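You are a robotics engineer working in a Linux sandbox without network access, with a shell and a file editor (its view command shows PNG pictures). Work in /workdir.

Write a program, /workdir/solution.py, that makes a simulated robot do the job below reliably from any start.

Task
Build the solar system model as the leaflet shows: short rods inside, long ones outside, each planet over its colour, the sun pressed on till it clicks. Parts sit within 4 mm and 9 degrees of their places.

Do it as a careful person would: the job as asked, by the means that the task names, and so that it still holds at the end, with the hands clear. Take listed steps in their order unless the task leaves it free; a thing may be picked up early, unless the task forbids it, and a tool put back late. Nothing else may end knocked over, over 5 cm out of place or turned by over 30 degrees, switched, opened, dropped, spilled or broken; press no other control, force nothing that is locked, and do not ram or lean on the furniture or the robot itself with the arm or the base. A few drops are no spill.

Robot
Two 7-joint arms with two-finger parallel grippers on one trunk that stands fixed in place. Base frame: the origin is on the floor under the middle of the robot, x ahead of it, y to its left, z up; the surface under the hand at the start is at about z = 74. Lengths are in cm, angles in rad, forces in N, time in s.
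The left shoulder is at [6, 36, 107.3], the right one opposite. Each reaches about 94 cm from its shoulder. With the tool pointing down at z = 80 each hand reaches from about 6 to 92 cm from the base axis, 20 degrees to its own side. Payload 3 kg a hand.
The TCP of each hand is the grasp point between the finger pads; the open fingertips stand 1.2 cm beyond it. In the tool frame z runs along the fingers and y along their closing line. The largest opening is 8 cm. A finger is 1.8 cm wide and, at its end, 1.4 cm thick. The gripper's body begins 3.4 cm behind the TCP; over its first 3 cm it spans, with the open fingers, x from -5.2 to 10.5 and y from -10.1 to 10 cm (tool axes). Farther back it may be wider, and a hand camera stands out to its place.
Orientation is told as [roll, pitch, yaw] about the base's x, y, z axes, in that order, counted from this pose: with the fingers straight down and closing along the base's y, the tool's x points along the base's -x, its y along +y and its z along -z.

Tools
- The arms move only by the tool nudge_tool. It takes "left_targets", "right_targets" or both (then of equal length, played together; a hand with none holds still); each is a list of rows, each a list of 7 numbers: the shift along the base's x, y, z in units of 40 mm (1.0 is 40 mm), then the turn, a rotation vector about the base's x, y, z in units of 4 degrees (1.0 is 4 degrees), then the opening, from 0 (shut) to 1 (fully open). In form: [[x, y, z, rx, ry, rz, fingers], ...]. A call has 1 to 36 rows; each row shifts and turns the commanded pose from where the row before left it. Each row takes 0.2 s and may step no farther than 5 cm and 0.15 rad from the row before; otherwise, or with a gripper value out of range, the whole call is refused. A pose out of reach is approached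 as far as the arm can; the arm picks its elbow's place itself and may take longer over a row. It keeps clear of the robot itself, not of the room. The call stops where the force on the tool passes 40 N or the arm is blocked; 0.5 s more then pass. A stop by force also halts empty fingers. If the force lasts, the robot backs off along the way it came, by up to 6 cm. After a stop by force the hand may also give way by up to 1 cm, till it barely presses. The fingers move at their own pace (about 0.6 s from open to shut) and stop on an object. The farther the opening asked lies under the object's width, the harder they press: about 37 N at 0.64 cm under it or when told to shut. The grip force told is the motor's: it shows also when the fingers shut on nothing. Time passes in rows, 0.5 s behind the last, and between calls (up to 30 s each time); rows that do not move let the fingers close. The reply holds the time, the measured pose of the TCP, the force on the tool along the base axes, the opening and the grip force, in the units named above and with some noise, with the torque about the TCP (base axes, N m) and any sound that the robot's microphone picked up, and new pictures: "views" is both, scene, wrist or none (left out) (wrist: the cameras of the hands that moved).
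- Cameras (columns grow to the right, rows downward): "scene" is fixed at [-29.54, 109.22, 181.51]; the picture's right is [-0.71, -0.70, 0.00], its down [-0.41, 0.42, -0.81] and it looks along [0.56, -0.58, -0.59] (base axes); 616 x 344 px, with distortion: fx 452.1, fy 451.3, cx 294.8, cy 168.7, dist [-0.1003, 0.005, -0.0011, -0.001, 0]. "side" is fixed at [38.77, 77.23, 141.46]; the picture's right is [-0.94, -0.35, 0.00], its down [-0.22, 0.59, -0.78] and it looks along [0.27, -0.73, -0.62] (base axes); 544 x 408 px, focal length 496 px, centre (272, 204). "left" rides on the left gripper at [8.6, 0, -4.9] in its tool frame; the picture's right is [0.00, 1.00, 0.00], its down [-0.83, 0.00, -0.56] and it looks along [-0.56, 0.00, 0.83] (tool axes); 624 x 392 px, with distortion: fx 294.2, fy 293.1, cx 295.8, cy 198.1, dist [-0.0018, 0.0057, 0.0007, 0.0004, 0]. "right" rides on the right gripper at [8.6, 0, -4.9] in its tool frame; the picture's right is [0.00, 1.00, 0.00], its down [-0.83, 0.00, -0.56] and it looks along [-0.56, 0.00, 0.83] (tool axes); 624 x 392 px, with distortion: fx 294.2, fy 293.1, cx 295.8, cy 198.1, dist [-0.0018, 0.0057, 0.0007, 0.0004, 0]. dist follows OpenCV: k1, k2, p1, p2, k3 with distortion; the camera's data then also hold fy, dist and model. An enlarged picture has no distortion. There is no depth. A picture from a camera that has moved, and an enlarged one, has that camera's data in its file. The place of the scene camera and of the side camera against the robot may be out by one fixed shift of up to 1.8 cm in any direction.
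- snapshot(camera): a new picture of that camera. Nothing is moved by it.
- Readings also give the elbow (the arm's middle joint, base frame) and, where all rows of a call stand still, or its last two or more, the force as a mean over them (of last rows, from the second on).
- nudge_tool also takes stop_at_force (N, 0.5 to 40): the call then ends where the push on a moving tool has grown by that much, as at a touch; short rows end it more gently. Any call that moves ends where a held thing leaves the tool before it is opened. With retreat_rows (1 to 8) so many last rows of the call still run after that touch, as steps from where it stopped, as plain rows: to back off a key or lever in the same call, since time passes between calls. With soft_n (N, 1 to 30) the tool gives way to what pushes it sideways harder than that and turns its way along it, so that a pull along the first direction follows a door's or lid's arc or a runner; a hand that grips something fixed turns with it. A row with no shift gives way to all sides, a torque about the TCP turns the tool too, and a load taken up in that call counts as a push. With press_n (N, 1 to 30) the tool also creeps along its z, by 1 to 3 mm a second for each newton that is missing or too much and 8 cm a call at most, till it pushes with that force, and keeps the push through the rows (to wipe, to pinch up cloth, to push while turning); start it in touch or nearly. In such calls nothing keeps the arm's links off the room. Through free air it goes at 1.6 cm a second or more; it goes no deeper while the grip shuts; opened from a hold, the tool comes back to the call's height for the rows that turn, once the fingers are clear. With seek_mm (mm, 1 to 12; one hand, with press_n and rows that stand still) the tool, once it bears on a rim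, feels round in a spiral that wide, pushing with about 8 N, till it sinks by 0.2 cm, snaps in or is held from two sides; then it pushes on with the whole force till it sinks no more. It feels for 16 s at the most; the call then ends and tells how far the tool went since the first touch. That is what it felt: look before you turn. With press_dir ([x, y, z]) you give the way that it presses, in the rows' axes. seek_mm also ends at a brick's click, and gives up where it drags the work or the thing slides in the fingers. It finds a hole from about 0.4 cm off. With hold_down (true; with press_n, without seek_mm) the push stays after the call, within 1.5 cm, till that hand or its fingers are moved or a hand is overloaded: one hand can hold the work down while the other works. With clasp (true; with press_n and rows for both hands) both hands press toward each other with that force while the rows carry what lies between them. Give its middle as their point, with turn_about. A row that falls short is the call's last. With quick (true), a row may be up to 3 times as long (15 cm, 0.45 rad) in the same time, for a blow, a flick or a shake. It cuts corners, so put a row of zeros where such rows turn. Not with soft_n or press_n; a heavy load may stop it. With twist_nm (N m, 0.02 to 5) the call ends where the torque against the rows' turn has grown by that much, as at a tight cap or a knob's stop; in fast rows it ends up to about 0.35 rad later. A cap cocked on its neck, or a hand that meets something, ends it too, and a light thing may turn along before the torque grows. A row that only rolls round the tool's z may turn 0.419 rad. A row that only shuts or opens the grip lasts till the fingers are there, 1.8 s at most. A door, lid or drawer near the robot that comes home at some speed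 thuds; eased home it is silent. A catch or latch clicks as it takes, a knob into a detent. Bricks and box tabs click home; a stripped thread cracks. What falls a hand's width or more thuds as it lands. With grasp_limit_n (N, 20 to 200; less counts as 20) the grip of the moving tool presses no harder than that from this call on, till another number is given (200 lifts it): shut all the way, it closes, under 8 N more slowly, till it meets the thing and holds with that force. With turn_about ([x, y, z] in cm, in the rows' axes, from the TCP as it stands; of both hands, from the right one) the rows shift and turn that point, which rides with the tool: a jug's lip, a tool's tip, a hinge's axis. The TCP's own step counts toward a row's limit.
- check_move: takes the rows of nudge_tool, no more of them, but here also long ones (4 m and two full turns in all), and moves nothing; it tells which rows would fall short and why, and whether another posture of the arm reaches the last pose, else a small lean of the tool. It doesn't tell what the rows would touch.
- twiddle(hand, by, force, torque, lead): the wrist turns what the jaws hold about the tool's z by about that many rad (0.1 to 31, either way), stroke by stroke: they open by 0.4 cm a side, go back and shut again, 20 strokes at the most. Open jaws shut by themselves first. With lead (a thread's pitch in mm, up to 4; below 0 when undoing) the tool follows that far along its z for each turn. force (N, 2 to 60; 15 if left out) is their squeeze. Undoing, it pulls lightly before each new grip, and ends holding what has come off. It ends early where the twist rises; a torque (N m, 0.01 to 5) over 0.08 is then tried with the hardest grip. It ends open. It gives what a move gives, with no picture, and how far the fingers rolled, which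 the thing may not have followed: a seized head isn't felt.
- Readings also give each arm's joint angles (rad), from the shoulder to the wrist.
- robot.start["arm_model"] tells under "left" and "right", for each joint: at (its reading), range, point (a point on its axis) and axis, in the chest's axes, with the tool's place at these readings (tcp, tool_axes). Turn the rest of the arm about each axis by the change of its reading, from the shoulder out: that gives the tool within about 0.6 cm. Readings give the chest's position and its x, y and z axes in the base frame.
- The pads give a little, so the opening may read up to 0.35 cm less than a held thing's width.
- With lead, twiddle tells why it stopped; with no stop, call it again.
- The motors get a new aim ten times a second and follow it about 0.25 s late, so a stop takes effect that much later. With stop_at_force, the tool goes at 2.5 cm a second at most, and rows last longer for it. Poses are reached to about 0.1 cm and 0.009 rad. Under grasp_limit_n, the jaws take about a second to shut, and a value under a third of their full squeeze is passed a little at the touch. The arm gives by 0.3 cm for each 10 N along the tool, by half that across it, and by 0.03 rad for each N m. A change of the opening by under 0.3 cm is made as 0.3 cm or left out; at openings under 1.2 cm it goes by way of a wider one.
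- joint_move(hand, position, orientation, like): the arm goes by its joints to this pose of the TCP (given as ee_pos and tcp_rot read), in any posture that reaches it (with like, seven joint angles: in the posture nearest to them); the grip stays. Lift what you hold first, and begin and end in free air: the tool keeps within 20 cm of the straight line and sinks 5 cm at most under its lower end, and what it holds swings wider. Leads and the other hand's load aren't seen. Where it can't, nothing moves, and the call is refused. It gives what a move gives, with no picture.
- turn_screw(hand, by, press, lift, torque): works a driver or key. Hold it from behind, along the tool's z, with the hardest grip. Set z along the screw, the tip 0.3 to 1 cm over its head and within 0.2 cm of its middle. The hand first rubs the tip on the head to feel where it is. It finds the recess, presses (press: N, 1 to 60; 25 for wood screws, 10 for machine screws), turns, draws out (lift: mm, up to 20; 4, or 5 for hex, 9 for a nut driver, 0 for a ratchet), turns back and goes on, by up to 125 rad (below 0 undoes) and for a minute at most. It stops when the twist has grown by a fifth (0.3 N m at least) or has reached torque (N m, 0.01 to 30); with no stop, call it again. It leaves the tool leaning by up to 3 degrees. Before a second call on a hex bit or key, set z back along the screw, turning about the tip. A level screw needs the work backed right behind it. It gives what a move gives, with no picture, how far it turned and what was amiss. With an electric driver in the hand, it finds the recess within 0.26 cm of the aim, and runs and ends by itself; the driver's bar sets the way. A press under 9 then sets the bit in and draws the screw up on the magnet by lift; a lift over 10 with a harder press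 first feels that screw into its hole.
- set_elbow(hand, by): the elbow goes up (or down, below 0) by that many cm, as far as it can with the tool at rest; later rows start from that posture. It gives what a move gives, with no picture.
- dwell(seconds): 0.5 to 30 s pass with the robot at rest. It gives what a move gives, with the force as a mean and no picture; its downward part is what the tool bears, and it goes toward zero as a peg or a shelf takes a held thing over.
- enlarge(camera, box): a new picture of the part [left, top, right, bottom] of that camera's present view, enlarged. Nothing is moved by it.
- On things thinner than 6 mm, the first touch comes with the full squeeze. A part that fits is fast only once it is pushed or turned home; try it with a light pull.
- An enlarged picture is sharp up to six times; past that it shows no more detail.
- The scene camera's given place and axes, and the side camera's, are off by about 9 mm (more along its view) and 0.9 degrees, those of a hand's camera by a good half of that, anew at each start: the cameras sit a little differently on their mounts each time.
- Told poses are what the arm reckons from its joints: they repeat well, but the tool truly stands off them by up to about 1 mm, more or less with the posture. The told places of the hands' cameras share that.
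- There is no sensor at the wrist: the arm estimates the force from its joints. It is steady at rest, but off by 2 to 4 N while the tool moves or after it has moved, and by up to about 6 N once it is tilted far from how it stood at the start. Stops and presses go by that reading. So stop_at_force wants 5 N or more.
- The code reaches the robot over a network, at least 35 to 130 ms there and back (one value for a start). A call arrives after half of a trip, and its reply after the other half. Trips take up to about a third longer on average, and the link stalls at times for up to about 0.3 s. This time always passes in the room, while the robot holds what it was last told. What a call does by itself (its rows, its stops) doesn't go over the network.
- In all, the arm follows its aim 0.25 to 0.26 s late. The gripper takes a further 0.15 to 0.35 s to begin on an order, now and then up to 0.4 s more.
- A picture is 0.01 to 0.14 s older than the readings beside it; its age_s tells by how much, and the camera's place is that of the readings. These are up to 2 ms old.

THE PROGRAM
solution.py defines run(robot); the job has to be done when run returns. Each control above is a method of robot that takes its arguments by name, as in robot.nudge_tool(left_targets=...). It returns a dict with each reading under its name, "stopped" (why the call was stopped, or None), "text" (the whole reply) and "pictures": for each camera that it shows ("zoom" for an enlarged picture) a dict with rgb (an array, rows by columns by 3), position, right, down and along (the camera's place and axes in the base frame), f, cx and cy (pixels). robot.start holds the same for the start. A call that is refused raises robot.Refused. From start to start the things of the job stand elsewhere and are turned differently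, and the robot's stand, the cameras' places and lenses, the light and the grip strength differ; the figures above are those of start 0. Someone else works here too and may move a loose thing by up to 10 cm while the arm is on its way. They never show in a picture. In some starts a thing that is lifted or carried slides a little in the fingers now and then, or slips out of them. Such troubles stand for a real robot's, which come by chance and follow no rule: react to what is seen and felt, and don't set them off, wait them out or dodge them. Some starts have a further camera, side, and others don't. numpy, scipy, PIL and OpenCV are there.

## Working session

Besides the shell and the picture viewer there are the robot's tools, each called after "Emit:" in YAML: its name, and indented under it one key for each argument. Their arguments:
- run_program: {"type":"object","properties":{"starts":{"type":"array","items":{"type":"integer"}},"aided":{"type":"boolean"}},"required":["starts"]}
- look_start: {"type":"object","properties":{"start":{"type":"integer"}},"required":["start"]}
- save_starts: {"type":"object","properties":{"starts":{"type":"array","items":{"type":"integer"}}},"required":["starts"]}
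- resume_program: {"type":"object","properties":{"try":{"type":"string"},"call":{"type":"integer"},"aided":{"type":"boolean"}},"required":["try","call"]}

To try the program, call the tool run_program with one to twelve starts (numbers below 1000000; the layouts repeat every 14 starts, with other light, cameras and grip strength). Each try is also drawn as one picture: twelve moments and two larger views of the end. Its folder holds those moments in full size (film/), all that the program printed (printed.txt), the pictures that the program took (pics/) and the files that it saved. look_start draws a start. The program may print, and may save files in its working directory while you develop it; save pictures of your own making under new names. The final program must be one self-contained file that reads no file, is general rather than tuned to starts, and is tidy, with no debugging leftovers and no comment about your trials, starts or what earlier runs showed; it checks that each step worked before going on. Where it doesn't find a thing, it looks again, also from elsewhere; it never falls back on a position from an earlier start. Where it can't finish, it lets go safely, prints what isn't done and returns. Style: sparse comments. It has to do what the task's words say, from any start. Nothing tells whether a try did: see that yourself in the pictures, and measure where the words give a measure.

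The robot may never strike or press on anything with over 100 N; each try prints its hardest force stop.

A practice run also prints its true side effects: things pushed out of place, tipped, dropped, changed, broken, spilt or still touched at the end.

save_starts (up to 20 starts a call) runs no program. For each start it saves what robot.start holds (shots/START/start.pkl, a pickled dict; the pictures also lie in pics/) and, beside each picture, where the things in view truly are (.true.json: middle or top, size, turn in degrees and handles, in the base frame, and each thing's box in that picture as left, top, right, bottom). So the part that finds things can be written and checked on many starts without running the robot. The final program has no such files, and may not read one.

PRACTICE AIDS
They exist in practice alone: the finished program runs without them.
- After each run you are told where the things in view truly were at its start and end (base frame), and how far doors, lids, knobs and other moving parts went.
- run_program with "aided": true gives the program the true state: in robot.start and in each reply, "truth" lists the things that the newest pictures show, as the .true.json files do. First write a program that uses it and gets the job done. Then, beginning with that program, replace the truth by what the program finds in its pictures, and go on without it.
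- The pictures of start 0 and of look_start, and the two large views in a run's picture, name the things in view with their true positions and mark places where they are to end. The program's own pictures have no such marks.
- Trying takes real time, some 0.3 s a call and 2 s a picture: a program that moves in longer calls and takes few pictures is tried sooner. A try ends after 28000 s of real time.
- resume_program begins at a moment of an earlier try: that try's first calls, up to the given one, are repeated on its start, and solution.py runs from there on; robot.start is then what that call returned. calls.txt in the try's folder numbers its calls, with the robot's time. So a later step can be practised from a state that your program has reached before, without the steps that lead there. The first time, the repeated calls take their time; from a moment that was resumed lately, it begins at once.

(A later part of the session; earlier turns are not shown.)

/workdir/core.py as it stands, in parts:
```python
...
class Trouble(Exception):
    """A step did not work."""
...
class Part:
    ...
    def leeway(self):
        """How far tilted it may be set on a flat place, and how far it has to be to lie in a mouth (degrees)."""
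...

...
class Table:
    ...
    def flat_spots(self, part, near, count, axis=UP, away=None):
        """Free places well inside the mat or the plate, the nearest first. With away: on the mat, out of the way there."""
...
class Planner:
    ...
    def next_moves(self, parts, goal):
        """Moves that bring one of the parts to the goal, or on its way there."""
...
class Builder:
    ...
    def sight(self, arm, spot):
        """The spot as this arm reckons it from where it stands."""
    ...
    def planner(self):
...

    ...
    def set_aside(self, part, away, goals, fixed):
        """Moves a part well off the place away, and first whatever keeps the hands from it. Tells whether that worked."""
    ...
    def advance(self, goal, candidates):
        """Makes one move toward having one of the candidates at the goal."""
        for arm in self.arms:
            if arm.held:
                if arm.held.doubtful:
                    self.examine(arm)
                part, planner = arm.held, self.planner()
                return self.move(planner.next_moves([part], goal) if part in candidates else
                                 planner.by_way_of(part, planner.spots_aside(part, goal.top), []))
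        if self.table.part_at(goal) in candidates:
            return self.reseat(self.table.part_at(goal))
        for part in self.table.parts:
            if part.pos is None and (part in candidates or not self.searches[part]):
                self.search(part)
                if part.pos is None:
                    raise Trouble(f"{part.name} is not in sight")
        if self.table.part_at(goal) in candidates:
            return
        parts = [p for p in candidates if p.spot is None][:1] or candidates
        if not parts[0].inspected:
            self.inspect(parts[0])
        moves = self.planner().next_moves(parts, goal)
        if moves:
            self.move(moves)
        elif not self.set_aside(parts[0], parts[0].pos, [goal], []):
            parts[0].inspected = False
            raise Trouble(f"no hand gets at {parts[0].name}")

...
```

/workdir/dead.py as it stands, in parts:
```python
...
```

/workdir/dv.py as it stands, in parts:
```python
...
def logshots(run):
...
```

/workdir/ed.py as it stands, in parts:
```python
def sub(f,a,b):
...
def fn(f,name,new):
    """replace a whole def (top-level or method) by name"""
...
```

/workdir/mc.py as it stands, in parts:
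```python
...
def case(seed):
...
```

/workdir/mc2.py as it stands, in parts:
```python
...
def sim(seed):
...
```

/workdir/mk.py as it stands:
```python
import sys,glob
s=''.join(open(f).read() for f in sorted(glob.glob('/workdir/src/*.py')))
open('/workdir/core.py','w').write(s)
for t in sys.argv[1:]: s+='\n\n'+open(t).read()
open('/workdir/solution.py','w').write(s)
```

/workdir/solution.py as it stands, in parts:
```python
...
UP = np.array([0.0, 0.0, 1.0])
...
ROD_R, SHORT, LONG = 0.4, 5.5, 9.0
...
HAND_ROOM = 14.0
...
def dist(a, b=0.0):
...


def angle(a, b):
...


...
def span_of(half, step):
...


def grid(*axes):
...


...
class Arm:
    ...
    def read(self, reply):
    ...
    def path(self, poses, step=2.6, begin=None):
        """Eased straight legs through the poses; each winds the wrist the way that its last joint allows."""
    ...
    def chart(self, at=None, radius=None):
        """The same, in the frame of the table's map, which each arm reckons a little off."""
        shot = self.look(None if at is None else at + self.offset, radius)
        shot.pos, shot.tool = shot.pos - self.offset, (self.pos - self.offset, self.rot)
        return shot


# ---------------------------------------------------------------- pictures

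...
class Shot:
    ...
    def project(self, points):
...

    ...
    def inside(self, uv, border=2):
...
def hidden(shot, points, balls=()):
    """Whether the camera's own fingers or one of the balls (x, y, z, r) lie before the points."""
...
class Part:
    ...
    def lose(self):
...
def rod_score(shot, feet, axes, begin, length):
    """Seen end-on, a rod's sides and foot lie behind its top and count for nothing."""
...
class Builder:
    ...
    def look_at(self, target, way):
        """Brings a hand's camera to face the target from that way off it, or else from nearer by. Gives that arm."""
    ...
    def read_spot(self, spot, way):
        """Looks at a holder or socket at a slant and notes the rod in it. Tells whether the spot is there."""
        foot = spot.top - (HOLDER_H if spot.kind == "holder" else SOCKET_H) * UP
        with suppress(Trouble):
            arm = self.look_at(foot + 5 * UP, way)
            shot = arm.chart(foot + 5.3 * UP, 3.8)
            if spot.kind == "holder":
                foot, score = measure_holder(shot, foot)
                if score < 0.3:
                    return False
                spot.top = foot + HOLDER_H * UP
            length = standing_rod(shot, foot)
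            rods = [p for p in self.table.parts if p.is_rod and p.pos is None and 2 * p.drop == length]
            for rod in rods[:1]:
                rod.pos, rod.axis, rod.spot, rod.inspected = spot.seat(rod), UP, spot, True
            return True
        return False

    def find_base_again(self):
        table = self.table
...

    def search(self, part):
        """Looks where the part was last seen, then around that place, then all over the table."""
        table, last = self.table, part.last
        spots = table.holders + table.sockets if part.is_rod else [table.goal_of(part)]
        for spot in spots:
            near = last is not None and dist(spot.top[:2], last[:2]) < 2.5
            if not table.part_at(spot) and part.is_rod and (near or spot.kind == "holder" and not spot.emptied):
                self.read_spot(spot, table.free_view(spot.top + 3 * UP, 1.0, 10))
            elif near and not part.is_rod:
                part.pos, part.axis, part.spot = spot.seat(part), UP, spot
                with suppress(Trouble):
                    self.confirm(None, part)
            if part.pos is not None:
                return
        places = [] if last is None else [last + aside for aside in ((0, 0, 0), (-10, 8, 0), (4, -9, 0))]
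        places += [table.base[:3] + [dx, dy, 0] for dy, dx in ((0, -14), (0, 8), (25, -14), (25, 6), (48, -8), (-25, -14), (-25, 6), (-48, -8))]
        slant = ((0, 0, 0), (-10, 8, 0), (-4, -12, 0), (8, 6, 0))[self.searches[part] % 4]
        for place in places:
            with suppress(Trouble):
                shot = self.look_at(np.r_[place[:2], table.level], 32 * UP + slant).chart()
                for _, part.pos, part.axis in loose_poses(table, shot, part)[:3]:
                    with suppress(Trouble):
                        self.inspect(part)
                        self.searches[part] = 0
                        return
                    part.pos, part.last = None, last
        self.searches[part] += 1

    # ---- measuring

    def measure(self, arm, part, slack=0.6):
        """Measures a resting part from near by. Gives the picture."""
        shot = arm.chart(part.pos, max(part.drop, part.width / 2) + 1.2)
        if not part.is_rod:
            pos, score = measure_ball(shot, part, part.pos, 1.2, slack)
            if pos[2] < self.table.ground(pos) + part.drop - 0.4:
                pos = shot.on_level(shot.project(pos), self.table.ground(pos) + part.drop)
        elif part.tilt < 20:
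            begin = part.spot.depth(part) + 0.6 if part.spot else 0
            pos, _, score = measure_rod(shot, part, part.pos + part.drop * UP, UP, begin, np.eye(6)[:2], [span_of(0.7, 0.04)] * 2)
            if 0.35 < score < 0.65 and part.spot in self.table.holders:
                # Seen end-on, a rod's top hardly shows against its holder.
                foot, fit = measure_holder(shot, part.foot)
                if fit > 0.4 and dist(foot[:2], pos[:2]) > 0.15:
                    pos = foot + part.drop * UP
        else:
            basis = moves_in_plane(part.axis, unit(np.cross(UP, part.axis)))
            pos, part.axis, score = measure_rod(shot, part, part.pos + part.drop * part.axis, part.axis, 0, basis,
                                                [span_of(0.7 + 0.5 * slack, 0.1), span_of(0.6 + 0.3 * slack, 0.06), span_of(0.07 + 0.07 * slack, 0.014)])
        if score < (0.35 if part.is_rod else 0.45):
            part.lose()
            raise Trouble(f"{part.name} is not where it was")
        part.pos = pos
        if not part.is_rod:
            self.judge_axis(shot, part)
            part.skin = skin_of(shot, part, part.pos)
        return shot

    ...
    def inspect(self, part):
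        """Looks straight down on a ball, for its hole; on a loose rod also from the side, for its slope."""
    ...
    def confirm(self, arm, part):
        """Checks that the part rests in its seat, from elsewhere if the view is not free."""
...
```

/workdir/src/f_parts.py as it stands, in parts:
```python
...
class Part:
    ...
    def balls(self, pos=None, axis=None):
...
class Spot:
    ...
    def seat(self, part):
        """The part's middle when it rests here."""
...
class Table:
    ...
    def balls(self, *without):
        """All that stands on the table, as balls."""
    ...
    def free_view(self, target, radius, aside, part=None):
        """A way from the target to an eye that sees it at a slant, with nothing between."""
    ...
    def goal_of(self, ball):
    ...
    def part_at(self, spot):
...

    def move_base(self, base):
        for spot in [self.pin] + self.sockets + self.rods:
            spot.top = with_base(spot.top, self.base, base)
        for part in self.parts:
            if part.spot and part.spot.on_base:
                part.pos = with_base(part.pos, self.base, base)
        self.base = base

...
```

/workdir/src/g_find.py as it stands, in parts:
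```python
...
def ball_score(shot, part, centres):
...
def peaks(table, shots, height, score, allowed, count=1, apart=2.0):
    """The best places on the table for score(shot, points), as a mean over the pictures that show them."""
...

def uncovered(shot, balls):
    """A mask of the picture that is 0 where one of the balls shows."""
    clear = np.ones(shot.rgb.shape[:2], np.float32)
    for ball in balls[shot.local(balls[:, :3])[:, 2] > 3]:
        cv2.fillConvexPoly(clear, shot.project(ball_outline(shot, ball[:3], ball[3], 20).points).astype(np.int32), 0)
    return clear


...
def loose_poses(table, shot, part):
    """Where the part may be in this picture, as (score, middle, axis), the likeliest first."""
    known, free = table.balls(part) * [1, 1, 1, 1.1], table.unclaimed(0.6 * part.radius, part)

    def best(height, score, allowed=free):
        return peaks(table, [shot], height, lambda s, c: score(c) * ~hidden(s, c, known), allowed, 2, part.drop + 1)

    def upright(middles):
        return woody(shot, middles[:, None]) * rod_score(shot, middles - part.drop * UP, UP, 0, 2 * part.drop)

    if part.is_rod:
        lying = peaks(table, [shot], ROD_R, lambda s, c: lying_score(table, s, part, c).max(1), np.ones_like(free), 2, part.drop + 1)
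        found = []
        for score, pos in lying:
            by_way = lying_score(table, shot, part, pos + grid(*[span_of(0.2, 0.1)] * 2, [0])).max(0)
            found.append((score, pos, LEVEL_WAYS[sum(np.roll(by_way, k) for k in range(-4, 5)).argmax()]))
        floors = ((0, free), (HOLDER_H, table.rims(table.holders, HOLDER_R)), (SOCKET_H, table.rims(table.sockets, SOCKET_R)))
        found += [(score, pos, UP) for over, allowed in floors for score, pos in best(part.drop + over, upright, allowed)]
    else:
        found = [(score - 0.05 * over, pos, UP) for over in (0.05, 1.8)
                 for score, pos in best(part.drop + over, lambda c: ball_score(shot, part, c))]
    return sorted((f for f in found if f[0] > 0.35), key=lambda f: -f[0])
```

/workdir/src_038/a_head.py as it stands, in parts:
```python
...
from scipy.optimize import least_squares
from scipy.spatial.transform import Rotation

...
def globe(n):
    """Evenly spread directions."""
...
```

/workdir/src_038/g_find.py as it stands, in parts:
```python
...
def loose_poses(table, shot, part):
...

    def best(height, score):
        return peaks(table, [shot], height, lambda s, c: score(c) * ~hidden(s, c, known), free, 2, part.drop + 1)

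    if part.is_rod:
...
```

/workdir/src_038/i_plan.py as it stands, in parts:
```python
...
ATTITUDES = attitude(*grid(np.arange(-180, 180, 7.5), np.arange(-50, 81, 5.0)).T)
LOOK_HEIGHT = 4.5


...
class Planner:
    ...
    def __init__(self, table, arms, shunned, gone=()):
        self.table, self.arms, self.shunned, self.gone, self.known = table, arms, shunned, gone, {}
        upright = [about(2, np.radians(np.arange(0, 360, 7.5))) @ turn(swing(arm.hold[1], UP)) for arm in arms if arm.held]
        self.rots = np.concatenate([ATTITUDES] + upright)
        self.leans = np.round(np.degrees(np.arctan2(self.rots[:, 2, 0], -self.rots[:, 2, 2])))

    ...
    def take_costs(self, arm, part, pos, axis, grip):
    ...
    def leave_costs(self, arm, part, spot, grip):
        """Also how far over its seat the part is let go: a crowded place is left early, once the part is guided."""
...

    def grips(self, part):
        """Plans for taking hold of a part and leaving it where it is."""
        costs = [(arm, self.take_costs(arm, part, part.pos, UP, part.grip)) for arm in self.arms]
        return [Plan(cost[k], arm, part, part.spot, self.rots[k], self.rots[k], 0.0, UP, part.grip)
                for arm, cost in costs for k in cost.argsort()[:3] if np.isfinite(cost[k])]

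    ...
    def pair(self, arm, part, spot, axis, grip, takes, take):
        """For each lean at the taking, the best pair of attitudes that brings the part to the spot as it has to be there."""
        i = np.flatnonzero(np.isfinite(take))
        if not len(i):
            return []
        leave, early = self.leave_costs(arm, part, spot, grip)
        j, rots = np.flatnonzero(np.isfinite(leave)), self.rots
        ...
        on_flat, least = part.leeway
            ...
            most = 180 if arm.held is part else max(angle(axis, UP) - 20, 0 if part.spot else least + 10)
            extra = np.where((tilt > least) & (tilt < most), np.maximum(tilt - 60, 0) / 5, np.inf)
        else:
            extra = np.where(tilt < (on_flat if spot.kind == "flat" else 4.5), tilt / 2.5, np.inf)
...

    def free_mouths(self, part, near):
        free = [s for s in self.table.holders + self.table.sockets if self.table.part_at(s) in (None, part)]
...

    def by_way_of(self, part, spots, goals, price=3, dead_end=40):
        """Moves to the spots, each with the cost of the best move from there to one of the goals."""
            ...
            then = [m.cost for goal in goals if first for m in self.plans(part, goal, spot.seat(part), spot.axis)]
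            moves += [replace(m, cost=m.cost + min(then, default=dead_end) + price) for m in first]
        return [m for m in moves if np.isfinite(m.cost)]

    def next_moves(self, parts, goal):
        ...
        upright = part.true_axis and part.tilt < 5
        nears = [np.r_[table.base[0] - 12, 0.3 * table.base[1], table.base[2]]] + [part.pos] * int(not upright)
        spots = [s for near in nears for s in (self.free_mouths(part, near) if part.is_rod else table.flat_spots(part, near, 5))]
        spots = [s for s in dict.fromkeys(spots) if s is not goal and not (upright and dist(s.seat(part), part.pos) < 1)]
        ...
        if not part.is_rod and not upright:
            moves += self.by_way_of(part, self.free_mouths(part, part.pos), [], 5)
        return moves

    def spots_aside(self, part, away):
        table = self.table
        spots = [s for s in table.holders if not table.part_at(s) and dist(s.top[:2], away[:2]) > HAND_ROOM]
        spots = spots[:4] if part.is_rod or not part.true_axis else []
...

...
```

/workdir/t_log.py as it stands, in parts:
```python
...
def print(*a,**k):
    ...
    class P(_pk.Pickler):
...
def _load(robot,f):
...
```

```bash
cd /workdir; cp src_038/g_find.py src_038/f_parts.py src/; cat > /tmp/e.py <<'EOF'
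from ed import *
sub('g_find.py','''def uncovered(shot, balls):''','''def rim_poses(shot, part, spot):
    """Where the rod may stand on the rim of a holder or socket, as (score, middle, axis)."""
    feet = spot.top + grid(span_of(1.0, 0.05), span_of(1.0, 0.05), [0])
    score = rod_score(shot, feet, UP, 0, 2 * part.drop)
    return [(score.max(), feet[score.argmax()] + part.drop * UP, UP)] if score.max() > 0.42 else []


def uncovered(shot, balls):''')
sub('g_find.py','''    def best(height, score):
        return peaks(table, [shot], height, lambda s, c: score(c) * ~hidden(s, c, known), free, 2, part.drop + 1)
''','''    def best(height, score, allowed=free):
        return peaks(table, [shot], height, lambda s, c: score(c) * ~hidden(s, c, known), allowed, 2, part.drop + 1)
''')
sub('g_find.py','''        found = [(score - 0.05 * over, pos, UP) for over in (0.05, 1.8)
                 for score, pos in best(part.drop + over, lambda c: ball_score(shot, part, c))]
''','''        mouths = np.any([free] + [dist(table.cells, spot.top[:2]) < 0.6 for spot in table.free_mouths(part)], 0)
        found = [(score - 0.05 * over, pos, UP) for over, allowed in ((0.05, free), (1.8, mouths))
                 for score, pos in best(part.drop + over, lambda c: ball_score(shot, part, c), allowed)]
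''')
sub('f_parts.py','''    def move_base(self, base):''','''    def in_the_way(self, spot, *but):
        """The parts that lie in or over the spot."""
        return [p for p in self.parts if p not in but and p.pos is not None and
                (p.spot is spot or not (p.spot and p.spot.on_base and p.true_axis) and
                 (dist(p.balls()[:, :2], spot.top[:2]) - p.balls()[:, 3]).min() < ROD_R + 0.3)]

    def free_mouths(self, part, near=UP):
        """The holders and sockets that are free for the part, the nearest first."""
        return sorted((s for s in self.holders + self.sockets if not self.in_the_way(s, part)), key=lambda s: dist(s.top[:2], near[:2]))

    def move_base(self, base):''')
fn('i_plan.py','free_mouths','')
sub('i_plan.py','(self.free_mouths(part, near) if part.is_rod','(table.free_mouths(part, near)[:5] if part.is_rod')
sub('i_plan.py','self.by_way_of(part, self.free_mouths(part, part.pos), [], 5)','self.by_way_of(part, table.free_mouths(part, part.pos)[:5], [], 5)')
sub('i_plan.py','if not table.part_at(s) and dist(s.top[:2], away[:2]) > HAND_ROOM]','if not table.in_the_way(s) and dist(s.top[:2], away[:2]) > HAND_ROOM]')
sub(J,'''        """Looks at a holder or socket at a slant and notes the rod in it. Tells whether the spot is there."""''','''        """Looks at a holder or socket at a slant and notes the rod in it. Gives the picture if the spot is there."""''')
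sub(J,'''                if score < 0.3:
                    return False
''','''                if score < 0.3:
                    return None
''')
sub(J,'''            return True
        return False

    def find_base_again''','''            return shot
        return None

    def find_base_again''')
fn(J,'search','''
    def search(self, part):
        """Looks where the part was last seen, then around that place, then all over the table."""
        table, last = self.table, part.last
        spots = table.free_mouths(part, table.base if last is None else last) if part.is_rod else [table.goal_of(part)]
        places = [s for s in spots if s.kind == "holder" and not s.emptied or last is not None and dist(s.top[:2], last[:2]) < 2.5]
        rest = [s for s in spots if s not in places and part.is_rod]
        places += [] if last is None else [last + aside for aside in ((0, 0, 0), (-10, 8, 0), (4, -9, 0))]
        sweep = ((0, -14), (0, 8), (25, -14), (25, 6), (48, -8), (-25, -14), (-25, 6), (-48, -8))
        for place in places + rest[:4] + [table.base[:3] + [dx, dy, 0] for dy, dx in sweep] + rest[4:]:
            with suppress(Trouble):
                for _, part.pos, part.axis in self.search_spot(part, place) if isinstance(place, Spot) else self.search_ground(part, place):
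                    with suppress(Trouble):
                        self.inspect(part)
                        break
                    part.pos, part.last = None, last
            if part.pos is not None:
                self.searches[part] = 0
                return
        self.searches[part] += 1

    def search_spot(self, part, spot):
        """Notes the part if it sits in the spot. Gives its likely poses on the spot's rim."""
        if part.is_rod:
            shot = self.read_spot(spot, self.table.free_view(spot.top + 3 * UP, 1.0, 10))
            return rim_poses(shot, part, spot) if shot and not self.table.part_at(spot) else []
        part.pos, part.axis, part.spot = spot.seat(part), UP, spot
        self.confirm(None, part)
        return []

    def search_ground(self, part, place):
        """The likeliest poses of the part around the place, seen from another side at each search."""
        slant = ((0, 0, 0), (-10, 8, 0), (-4, -12, 0), (8, 6, 0))[self.searches[part] % 4]
        return loose_poses(self.table, self.look_at(np.r_[place[:2], self.table.level], 32 * UP + slant).chart(), part)[:3]
''')
sub(J,'if score < (0.35 if part.is_rod else 0.45):','if score < (0.35 if part.is_rod and (part.inspected or part.tilt > 20) else 0.45):')
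EOF
python3 -c "exec(open('/tmp/e.py').read())"; python3 mk.py t_log.py
cat > /tmp/t1.py <<'EOF'
import sys; sys.path.insert(0,'/workdir')
import solution as S, dv, numpy as np, time
import builtins; P=builtins.print
B=S._load(None,'/workdir/runs/038_start91/state162.pkl'); T=B.table
p=[q for q in T.parts if q.pos is None][0]
for s in dv.logshots('038_start91'):
    if s.n in (165,168,171,174,208,214):
        s.__class__=S.Shot
        for h in T.holders[4:]:
            if s.inside(s.project(h.top+3*S.UP)):
                feet = h.top + S.grid(S.span_of(1.0, 0.05), S.span_of(1.0, 0.05), [0]); sc=S.rod_score(s,feet,S.UP,0,5.5)
                P(s.n,h.top.round(1),round(sc.max(),2),(feet[sc.argmax()]-h.top).round(2),round(float(S.angle(s.pos-h.top,S.UP))))
P([(s.kind,s.index) for s in T.free_mouths(p,p.last)])
EOF
python3 /tmp/t1.py
```

```text
165 [68.5 22.1 76.5] 0.35 [-0.25  0.1   0.  ] 27
165 [68.6 27.8 76.5] 0.37 [-0.25  0.    0.  ] 23
165 [68.6 33.6 76.5] 0.6 [-0.3  -0.05  0.  ] 27
168 [68.5 22.1 76.5] 0.33 [0.   0.15 0.  ] 15
168 [68.6 27.8 76.5] 0.6 [0.15 0.3  0.  ] 5
168 [68.6 33.6 76.5] 0.56 [ 0.25 -0.75  0.  ] 8
168 [68.6 39.5 76.5] 0.36 [-0.05 -0.3   0.  ] 19
171 [68.5 22.1 76.5] 0.36 [-0.3   0.15  0.  ] 32
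171 [68.6 27.8 76.5] 0.33 [-0.3  0.2  0. ] 25
171 [68.6 33.6 76.5] 0.49 [0.2 0.5 0. ] 18
171 [68.6 39.5 76.5] 0.3 [-0.2 -0.1  0. ] 17
174 [68.5 22.1 76.5] 0.42 [ 1.  -0.3  0. ] 11
174 [68.6 27.8 76.5] 0.28 [ 0.  -0.2  0. ] 17
174 [68.6 33.6 76.5] 0.56 [0.5  0.25 0.  ] 26
174 [68.6 39.5 76.5] 0.28 [ 0.05 -0.4   0.  ] 34
208 [68.5 22.1 76.5] 0.47 [-0.85  0.7   0.  ] 11
208 [68.6 27.8 76.5] 0.55 [-0.85 -0.3   0.  ] 10
208 [68.6 33.6 76.5] 0.51 [-0.15 -0.05  0.  ] 18
208 [68.6 39.5 76.5] 0.28 [-0.2  -0.25  0.  ] 27
214 [68.5 22.1 76.5] 0.33 [0.25 1.   0.  ] 29
214 [68.6 27.8 76.5] 0.34 [0.15 0.1  0.  ] 28
214 [68.6 33.6 76.5] 0.52 [0.65 0.5  0.  ] 31
214 [68.6 39.5 76.5] 0.35 [ 0.15 -0.15  0.  ] 36
[('holder', None), ('holder', None), ('holder', None), ('holder', None), ('socket', 7), ('socket', 5), ('socket', 0), ('socket', 4), ('socket', 6)]
```

```bash
cd /workdir; cat > /tmp/e.py <<'EOF'
from ed import *
sub(J,'''        if not parts[0].inspected:
            self.inspect(parts[0])
        moves = self.planner().next_moves(parts, goal)
''','''        for other in self.table.in_the_way(goal, *parts):
            if not self.set_aside(other, goal.top, [], []):
                raise Trouble(f"{other.name} is in the way")
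            return
        if not parts[0].inspected:
            self.inspect(parts[0])
        moves = self.planner().next_moves(parts, goal)
''')
EOF
python3 -c "exec(open('/tmp/e.py').read())"; python3 mk.py t_log.py
cat > /tmp/seeds.py <<'EOF'
import sys; sys.path.insert(0,'/workdir')
from mc import *
out=[]
for s in range(200):
    B,T,g,p,n=case(s)
    if not p.is_rod and p.tilt>100: out.append((s,p.name))
import builtins
builtins.print(out); builtins.print(','.join(str(s) for s,_ in out))
EOF
time python3 /tmp/seeds.py; grep "PLAN Merc\|PRINT" runs/038_start88/log.txt | cut -c1-200
```

```text
[(1, 'Mars'), (4, 'Neptune'), (8, 'Mercury'), (9, 'Saturn'), (14, 'Saturn'), (17, 'Saturn'), (18, 'Venus'), (19, 'Earth'), (21, 'Jupiter'), (22, 'Venus'), (24, 'Mercury'), (26, 'Mars'), (29, 'the sun'), (33, 'Earth'), (34, 'the sun'), (35, 'Mercury'), (39, 'Mars'), (41, 'Neptune'), (42, 'Jupiter'), (48, 'Venus'), (49, 'Venus'), (51, 'Neptune'), (55, 'Saturn'), (58, 'Mercury'), (60, 'Mercury'), (61, 'Venus'), (64, 'Neptune'), (66, 'Uranus'), (67, 'Earth'), (68, 'Mars'), (72, 'Saturn'), (73, 'Mars'), (74, 'Uranus'), (77, 'Jupiter'), (78, 'Earth'), (81, 'Earth'), (82, 'Neptune'), (85, 'the sun'), (90, 'Venus'), (93, 'Neptune'), (99, 'Mars'), (100, 'Saturn'), (101, 'Neptune'), (104, 'Saturn'), (117, 'Saturn'), (118, 'Uranus'), (119, 'Neptune'), (122, 'Saturn'), (124, 'Jupiter'), (125, 'Saturn'), (126, 'the sun'), (129, 'Venus'), (130, 'Earth'), (133, 'Neptune'), (134, 'Neptune'), (137, 'Saturn'), (139, 'Earth'), (142, 'the sun'), (143, 'Earth'), (144, 'Jupiter'), (146, 'Jupiter'), (147, 'Neptune'), (150, 'the sun'), (153, 'Uranus'), (158, 'Neptune'), (159, 'Jupiter'), (161, 'Earth'), (163, 'Jupiter'), (165, 'Earth'), (176, 'Uranus'), (179, 'Uranus'), (181, 'Jupiter'), (183, 'Neptune'),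 (191, 'Neptune'), (193, 'Mars'), (194, 'Saturn'), (197, 'Uranus'), (198, 'Jupiter')]
1,4,8,9,14,17,18,19,21,22,24,26,29,33,34,35,39,41,42,48,49,51,55,58,60,61,64,66,67,68,72,73,74,77,78,81,82,85,90,93,99,100,101,104,117,118,119,122,124,125,126,129,130,133,134,137,139,142,143,144,146,147,150,153,158,159,161,163,165,176,179,181,183,191,193,194,197,198
[286s #176] PLAN Mercury [85.71, 48.28, 75.31] tilt 0 left rod 0 [73.34, 10.98, 81.81] 15/15 0/15 early 0.15 cost 15.2
[292s #179] PRINT Mercury is not where it was; trying again
[299s #186] PLAN Mercury [90.23, 42.59, 75.31] tilt 0 left rod 0 [73.34, 10.98, 81.81] 15/25 0/25 early 0.15 cost 13.8
[313s #195] PRINT Mercury slipped from the fingers; trying again
[319s #202] PLAN Mercury [85.93, 41.94, 75.61] tilt 163 left socket 7 [84.86, 23.14, 77.81] 0/5 -75/65 early 0.00 cost 66.8
[342s #214] PRINT Mercury slipped from the fingers; trying again
[348s #221] PLAN Mercury [85.87, 41.79, 75.61] tilt 155 left socket 7 [84.86, 23.14, 77.81] -7/5 -75/65 early 0.00 cost 65.0
[390s #242] PRINT no hand gets at Mercury; trying again
[416s #247] PRINT no hand gets at Mercury; trying again
[427s #250] PRINT no hand gets at Mercury; trying again
[439s #253] PRINT no hand gets at Mercury; trying again
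[451s #256] PRINT no hand gets at Mercury; trying again
[462s #259] PRINT no hand gets at Mercury; trying again
[633s #344] PRINT the left hand fell short; trying again
[718s #396] PRINT a long rod is not where it was; trying again
[925s #488] PRINT the left hand fell short; trying again
[948s #501] PRINT the left hand fell short; trying again
[972s #514] PRINT the left hand fell short; trying again
[996s #527] PRINT the left hand fell short; trying again
[1020s #540] PRINT the left hand fell short; trying again
[1032s #547] PRINT the right hand fell short; trying again
[1041s #552] PRINT a long rod slipped from the fingers; trying again
[1346s #726] PRINT not done: Mercury, a long rod, Neptune
real	0m1.270s
user	0m1.311s
sys	0m0.101s
```

```bash
cd /workdir; cat > mc4.py <<'EOF'
from mc2 import *
import builtins
def state88():
    import mc2
    def c(seed):
        B=S._load(None,'/workdir/runs/038_start88/state%d.pkl'%seed); T=B.table; p=T.parts[1]
        if seed==214: p.pos=np.array([85.87,41.79,75.61]); az=np.radians(float(sys.argv[3])); p.axis=np.r_[np.sin(2.705)*np.cos(az),np.sin(2.705)*np.sin(az),np.cos(2.705)]; p.true_axis=False; p.doubtful=False
        return B,T,T.rods[0],p,0
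    mc2.case=c
if sys.argv[1]=='88':
    state88()
for s in sys.argv[2].split(','): sim(int(s))
EOF
export OMP_NUM_THREADS=1 OPENBLAS_NUM_THREADS=1
(timeout 500 python3 mc4.py x 1,4,8,9,14,17,18,19,21,22,24,26,29,33,34,35,39,41,42,48 > /tmp/a1.txt &
timeout 500 python3 mc4.py x 49,51,55,58,60,61,64,66,67,68,72,73,74,77,78,81,82,85,90,93 > /tmp/a2.txt; wait); cat /tmp/a1.txt /tmp/a2.txt | cut -c1-200
```

```text
1 ok 16s Mars>hold:55 Mars>flat:16[-11,-3] Mars>rod:4
4 ok 14s Neptu>hold:56 Neptu>flat:17[-12,-13] Neptu>rod:6
8 ok 17s Mercu>hold:63 Mercu>flat:23[-11,0] Mercu>rod:5
9 ok 49s Mars>flat:12[-12,-15] long >flat:10[-12,14] short>flat:15[-5,-19] Satur>hold:29 short>sock:5 long >sock:4 Mars>rod:4 Satur>flat:28[-11,-3] Satur>rod:5
14 ok 15s Satur>hold:61 Satur>flat:27[-11,-3] Satur>rod:5
17 ok 15s Satur>hold:62 Satur>flat:27[-11,-3] Satur>rod:5
18 FAIL 12s Venus>sock:56 no hand gets at Venus;
19 ok 17s Earth>hold:58 Earth>flat:15[-4,24] Earth>rod:4
21 ok 18s Jupit>hold:57 Jupit>flat:17[-11,-3] Jupit>rod:5
22 ok 16s Venus>hold:59 Venus>flat:22[-11,-3] Venus>rod:10
24 ok 19s Mercu>sock:59 Mercu>flat:24[-11,0] Mercu>rod:5
26 ok 15s Mars>hold:70 Mars>flat:27[-11,-3] Mars>rod:4
29 ok 10s the s>sock:63 the s>flat:15[-11,-3] the s>pin:3
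33 ok 14s Earth>sock:59 Earth>sock:49 Earth>flat:21[-5,10] Earth>rod:4
34 FAIL 0s no hand gets at the su
35 ok 16s Mercu>sock:58 Mercu>flat:28[-11,0] Mercu>rod:5
39 ok 86s Mars>sock:56 Earth>flat:10[-4,21] short>flat:9[6,18] Mars>flat:25[-12,-14] short>sock:3 Earth>rod:4 Mars>rod:4
41 ok 18s Neptu>hold:53 Neptu>flat:18[-12,-14] Neptu>rod:6
42 ok 49s long >flat:8[-11,-15] Venus>flat:39[-12,14] short>flat:36[1,-18] Jupit>hold:46 short>sock:7 Venus>rod:9 long >sock:3 Jupit>flat:27[-11,-3] Jupit>rod:6
48 FAIL 13s Venus>sock:60 no hand gets at Venus;
49 ok 14s Venus>hold:51 Venus>flat:19[-12,14] Venus>rod:8
51 ok 20s Neptu>hold:60 Neptu>flat:22[-11,-3] Neptu>rod:6
55 ok 16s Satur>hold:69 Satur>flat:26[-11,-3] Satur>rod:5
58 ok 21s Mercu>hold:55 Mercu>flat:19[-11,-3] Mercu>rod:6
60 FAIL 13s Mercu>sock:62 no hand gets at Mercur
61 ok 16s Venus>sock:57 Venus>flat:28[-11,-3] Venus>rod:8
64 ok 18s Neptu>hold:52 Neptu>flat:15[-12,-13] Neptu>rod:6
66 ok 16s Uranu>hold:54 Uranu>flat:12[-12,-14] Uranu>rod:4
67 ok 15s Earth>hold:53 Earth>flat:13[-4,24] Earth>rod:4
68 FAIL 16s Mars>sock:64 Mars>sock:52 no hand gets at Mars; 
72 ok 14s Satur>hold:67 Satur>flat:29[-11,-3] Satur>rod:5
73 ok 19s Mars>hold:53 Mars>flat:15[-4,24] Mars>rod:5
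74 ok 15s Uranu>hold:56 Uranu>flat:13[2,-26] Uranu>rod:3
77 ok 13s Jupit>hold:63 Jupit>flat:15[-12,14] Jupit>rod:5
78 ok 17s Earth>hold:55 Earth>flat:15[-4,24] Earth>rod:4
81 FAIL 21s Earth>sock:59 Earth>sock:52 no hand gets at Earth;
82 ok 15s Neptu>hold:62 Neptu>flat:18[-11,-3] Neptu>rod:6
85 ok 13s the s>sock:58 the s>flat:15[-11,-3] the s>pin:3
90 ok 18s Venus>sock:53 Venus>flat:26[-11,-3] Venus>rod:13
93 ok 17s Neptu>hold:56 Neptu>flat:16[-12,-14] Neptu>rod:6
```

```bash
cd /workdir; cat > /tmp/e.py <<'EOF'
from ed import *
sub('a_head.py','from scipy.spatial.transform import Rotation','from scipy.spatial import KDTree\nfrom scipy.spatial.transform import Rotation')
sub('i_plan.py','LOOK_HEIGHT = 4.5\n','WAYS = KDTree(globe(2000))\nLOOK_HEIGHT = 4.5\n')
sub('i_plan.py','''            extra = np.where((tilt > least) & (tilt < most), np.maximum(tilt - 60, 0) / 5, np.inf)
''','''            extra = np.where((tilt > least) & (tilt < most), 40 + np.maximum(tilt - 60, 0) / 5, np.inf)
            if (tilt > least).any():
                lies = np.einsum("jab,ib->ija", rots[j], axis @ takes[i])[tilt > least]
                extra[tilt > least] = np.minimum(extra[tilt > least], self.onward(part, spot)[WAYS.query(lies)[1]])
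''')
sub('i_plan.py','''    def grips(self, part):''','''    def onward(self, part, spot):
        """For each of WAYS, the cost of standing a ball upright once it lies that way in the spot's mouth."""
        if (part, spot) not in self.known:
            best = self.known[part, spot] = np.full(WAYS.n, np.inf)
            flats = self.table.flat_spots(part, self.handy, 5)
            for arm in self.arms if flats else ():
                take = self.take_costs(arm, part, spot.seat(part), UP, part.grip)
                leave = np.min([self.leave_costs(arm, part, flat, part.grip)[0] for flat in flats], 0)
                for lean in np.unique(self.leans[np.isfinite(leave)]):
                    j = np.where(self.leans == lean, leave, np.inf).argmin()
                    fits = WAYS.data @ (self.rots @ self.rots[j, 2]).T > np.cos(np.radians(0.6 * part.leeway[0]))
                    np.minimum(best, np.where(fits, take, np.inf).min(1) + leave[j], out=best)
        return self.known[part, spot]

    def grips(self, part):''')
sub('i_plan.py','''        self.leans = np.round(''','''        self.handy = np.r_[table.base[0] - 12, 0.3 * table.base[1], table.base[2]]
        self.leans = np.round(''')
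sub('i_plan.py','nears = [np.r_[table.base[0] - 12, 0.3 * table.base[1], table.base[2]]] + [part.pos]','nears = [self.handy] + [part.pos]')
sub('i_plan.py','[:5], [], 5)','[:5], [], 15, 0)')
EOF
python3 -c "exec(open('/tmp/e.py').read())"; python3 mk.py t_log.py
export OMP_NUM_THREADS=1 OPENBLAS_NUM_THREADS=1
(timeout 570 python3 mc4.py x 18,48,1,4,8,9,14,17,19,21,22,24,26,29,33,35 > /tmp/a1.txt &
(python3 mc4.py 88 242; python3 mc4.py 88 214 0; python3 mc4.py 88 214 170; timeout 500 python3 mc4.py x 60,68,81,49,51,55,58,61,64,66,67,72,73) > /tmp/a2.txt; wait); cat /tmp/a1.txt /tmp/a2.txt | cut -c1-200
```

```text
18 ok 39s Venus>hold:29 Venus>hold:21 Venus>flat:18[-12,13] Venus>rod:9
48 FAIL 441s Venus>hold:32 Venus>hold:23 Venus>hold:22 Venus>hold:22 Venus>hold:22 Venus>hold:22 Venus>hold:22 Venus>hold:22 Venus>hold:22 Venus>hold:22 Venus>hold:22 Venus>hold:22 Venus>hold:22 Venus
1 ok 24s Mars>hold:28 Mars>flat:16[-4,18] Mars>rod:5
4 ok 24s Neptu>hold:28 Neptu>flat:17[-12,-13] Neptu>rod:6
8 ok 40s Mercu>hold:35 Mercu>hold:24 Mercu>flat:19[-12,14] Mercu>rod:6
242 ok 27s Mercu>sock:27 Mercu>flat:20[-12,14] Mercu>rod:6
214 ok 28s Mercu>hold:42 Mercu>flat:29[-11,2] Mercu>rod:6
214 ok 40s Mercu>sock:40 Mercu>sock:27 Mercu>flat:22[-11,2] Mercu>rod:6
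60 ok 25s Mercu>hold:36 Mercu>flat:27[-11,-3] Mercu>rod:6
68 ok 25s Mars>hold:35 Mars>flat:21[-11,-3] Mars>rod:4
81 ok 22s Earth>hold:29 Earth>flat:19[-11,-3] Earth>rod:5
49 ok 22s Venus>hold:23 Venus>flat:19[-12,14] Venus>rod:8
51 ok 44s Neptu>hold:30 Neptu>hold:22 Neptu>flat:15[6,30] Neptu>rod:4
55 ok 24s Satur>hold:38 Satur>flat:26[-11,-3] Satur>rod:5
58 ok 27s Mercu>hold:27 Mercu>flat:19[-11,-3] Mercu>rod:6
61 ok 35s Venus>hold:29 Venus>hold:21 Venus>flat:18[-12,14] Venus>rod:8
64 ok 24s Neptu>hold:25 Neptu>flat:18[-11,-3] Neptu>rod:6
66 ok 23s Uranu>hold:26 Uranu>flat:17[-12,-14] Uranu>rod:4
67 ok 23s Earth>hold:26 Earth>flat:14[-4,24] Earth>rod:4
72 ok 23s Satur>hold:37 Satur>flat:26[-11,-3] Satur>rod:5
73 ok 26s Mars>hold:26 Mars>flat:15[-4,24] Mars>rod:5
```

```bash
cd /workdir; cat > /tmp/e.py <<'EOF'
from ed import *
sub('i_plan.py','[:5], [], 15, 0)','[:5], [goal], 30)')
sub('i_plan.py','goals, price=3, dead_end=40):','goals, price=3):')
sub('i_plan.py','min(then, default=dead_end)','min(then, default=DEAD_END)')
sub('i_plan.py','40 + np.maximum(tilt - 60, 0) / 5','DEAD_END + np.maximum(tilt - 60, 0) / 5')
sub('i_plan.py','LOOK_HEIGHT = 4.5\n','LOOK_HEIGHT = 4.5\n# The cost of a move from which no next one is in sight.\nDEAD_END = 40\n')
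EOF
python3 -c "exec(open('/tmp/e.py').read())"; python3 mk.py t_log.py
export OMP_NUM_THREADS=1 OPENBLAS_NUM_THREADS=1
(timeout 400 python3 mc4.py x 48,18,8,9,14,17,19,22,24,29,33,35 > /tmp/a1.txt &
(python3 mc4.py 88 242; python3 mc4.py 88 214 170; timeout 330 python3 mc4.py x 51,61,60,68,81,39,42) > /tmp/a2.txt; wait); cat /tmp/a1.txt /tmp/a2.txt | cut -c1-200
```

```text
48 ok 24s Venus>hold:66 Venus>flat:34[-12,14] Venus>rod:19
18 ok 23s Venus>hold:52 Venus>flat:22[-11,-3] Venus>rod:10
8 ok 25s Mercu>hold:55 Mercu>flat:27[-11,0] Mercu>rod:5
9 ok 133s Mars>flat:12[-12,-15] long >flat:10[-12,14] short>flat:15[-5,-19] Satur>hold:32 short>sock:5 long >sock:4 Mars>rod:4 Satur>flat:28[-12,-13] Satur>rod:4
14 ok 25s Satur>hold:49 Satur>flat:26[-11,-3] Satur>rod:5
17 ok 24s Satur>hold:49 Satur>flat:25[-11,-3] Satur>rod:5
19 ok 27s Earth>hold:47 Earth>flat:19[-11,-3] Earth>rod:5
22 ok 24s Venus>hold:54 Venus>flat:22[-11,-3] Venus>rod:10
24 ok 28s Mercu>hold:53 Mercu>flat:20[-12,14] Mercu>rod:6
29 ok 22s the s>sock:52 the s>flat:14[-11,-3] the s>pin:3
33 ok 26s Earth>hold:49 Earth>flat:20[-11,-3] Earth>rod:5
242 ok 28s Mercu>sock:48 Mercu>flat:19[-11,0] Mercu>rod:5
214 ok 25s Mercu>sock:60 Mercu>flat:28[-11,2] Mercu>rod:6
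51 ok 27s Neptu>hold:49 Neptu>flat:22[-11,-3] Neptu>rod:6
61 ok 26s Venus>hold:52 Venus>flat:23[-11,-3] Venus>rod:8
60 ok 26s Mercu>sock:56 Mercu>flat:26[-11,0] Mercu>rod:5
68 ok 27s Mars>hold:54 Mars>flat:21[-11,-3] Mars>rod:4
81 ok 25s Earth>hold:48 Earth>flat:19[-11,-3] Earth>rod:5
39 ok 29s Mars>hold:48 Mars>flat:18[-11,-3] Mars>rod:4
42 ok 125s long >flat:8[-11,-15] Venus>flat:39[-12,14] short>flat:36[1,-18] Jupit>hold:54 short>sock:6 Venus>rod:9 long >sock:3 Jupit>flat:27[-11,-3] Jupit>rod:6
```

```bash
cd /workdir; cat > /tmp/t2.py <<'EOF'
import sys; sys.path.insert(0,'/workdir')
import solution as S, dv, numpy as np, time
import builtins; P=builtins.print
shots={s.n:s for s in dv.logshots('038_start91')}
for s in shots.values(): s.__class__=S.Shot
for which in ('rod','ball','survey'):
    B=S._load(None,'/workdir/runs/038_start91/state162.pkl'); T=B.table
    p=[q for q in T.parts if q.pos is None][0]
    if which=='ball': p=T.parts[2]; p.lose(); p.last=T.rods[1].top+0.5
    if which=='survey': p.last=None
    class A:
        def __init__(s,t): s.t=t
        def chart(s,at=None,r=None): return shots[165 if at is not None else 168]
    def look_at(t,w): P('  look',np.round(t,1),np.round(w)); return A(t)
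    def inspect(q):
        P('  inspect',q.pos.round(2),q.axis.round(1))
        if which=='rod' and abs(q.pos[1]-33.6)>1 or which=='survey': q.lose(); raise S.Trouble('no')
    def confirm(a,q): P('  confirm'); q.lose(); raise S.Trouble('no')
    B.look_at=look_at; B.inspect=inspect; B.confirm=confirm
    P(which); B.search(p); P(p.pos,p.spot,B.searches[p])
B=S._load(None,'/workdir/runs/038_start88/state242.pkl'); T=B.table
P([[p.name for p in T.in_the_way(s)] for s in T.sockets+T.rods+[T.pin]+T.holders])
B=S._load(None,sorted(__import__('glob').glob('/workdir/runs/038_start88/state7*.pkl')+['/workdir/runs/038_start88/state552.pkl'])[0]); T=B.table
P([[p.name for p in T.in_the_way(s)] for s in T.sockets+T.rods+[T.pin]+T.holders])
EOF
python3 /tmp/t2.py 2>&1 | cut -c1-400
```

```text
rod
  look [68.6 27.8 79.5] [-10.   0.  19.]
  look [69.6 29.6 73.9] [ 0.  0. 32.]
  look [59.6 37.6 73.9] [ 0.  0. 32.]
  look [73.6 20.6 73.9] [ 0.  0. 32.]
  look [68.6 33.6 79.5] [-10.   0.  19.]
  inspect [68.28 33.55 79.27] [0. 0. 1.]
[68.28  33.554 79.267] None 0
ball
  confirm
  look [83.8 -2.8 73.9] [ 0.  0. 32.]
  inspect [72.75 18.98 75.82] [0. 0. 1.]
[72.75  18.984 75.817] None 0
survey
  look [73.3  1.  81.3] [-10.   0.  19.]
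  look [88.5  2.7 81.3] [-10.   0.  19.]
  look [69.   7.1 81.3] [-10.   0.  19.]
  look [ 81.8 -11.1  81.3] [-10.   0.  19.]
  look [64.5  1.  73.9] [ 0.  0. 32.]
  look [86.5  1.  73.9] [ 0.  0. 32.]
  look [64.5 26.  73.9] [ 0.  0. 32.]
  look [84.5 26.  73.9] [ 0.  0. 32.]
  look [70.5 49.  73.9] [ 0.  0. 32.]
  look [ 64.5 -24.   73.9] [ 0.  0. 32.]
  look [ 84.5 -24.   73.9] [ 0.  0. 32.]
  look [ 70.5 -47.   73.9] [ 0.  0. 32.]
  look [84.9 13.1 81.3] [-10.   0.  19.]
  look [68.5 22.1 79.5] [-10.   0.  19.]
  look [68.6 27.8 79.5] [-10.   0.  19.]
  look [68.6 33.6 79.5] [-10.   0.  19.]
  inspect [68.28 33.55 79.27] [0. 0. 1.]
  look [68.6 39.5 79.5] [-10.   0.  19.]
None None 1
[['a short rod'], ['a short rod'], ['a short rod'], ['a short rod'], [], [], [], ['Mercury'], [], [], [], [], [], [], [], ['Mercury'], ['the sun'], ['a long rod'], ['a long rod'], ['a long rod'], ['a long rod'], [], [], [], []]
[['a short rod'], ['a short rod'], ['a short rod'], ['a short rod'], [], [], [], ['Mercury'], [], ['Venus'], ['Earth'], ['Mars'], [], [], [], ['Mercury'], ['the sun'], ['a long rod'], ['a long rod'], ['a long rod'], [], [], [], [], []]
```

```bash
cd /workdir; rm -f h_tmp.py; cp -r src src_039; python3 mk.py t_log.py
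```

```text
(no output)
```

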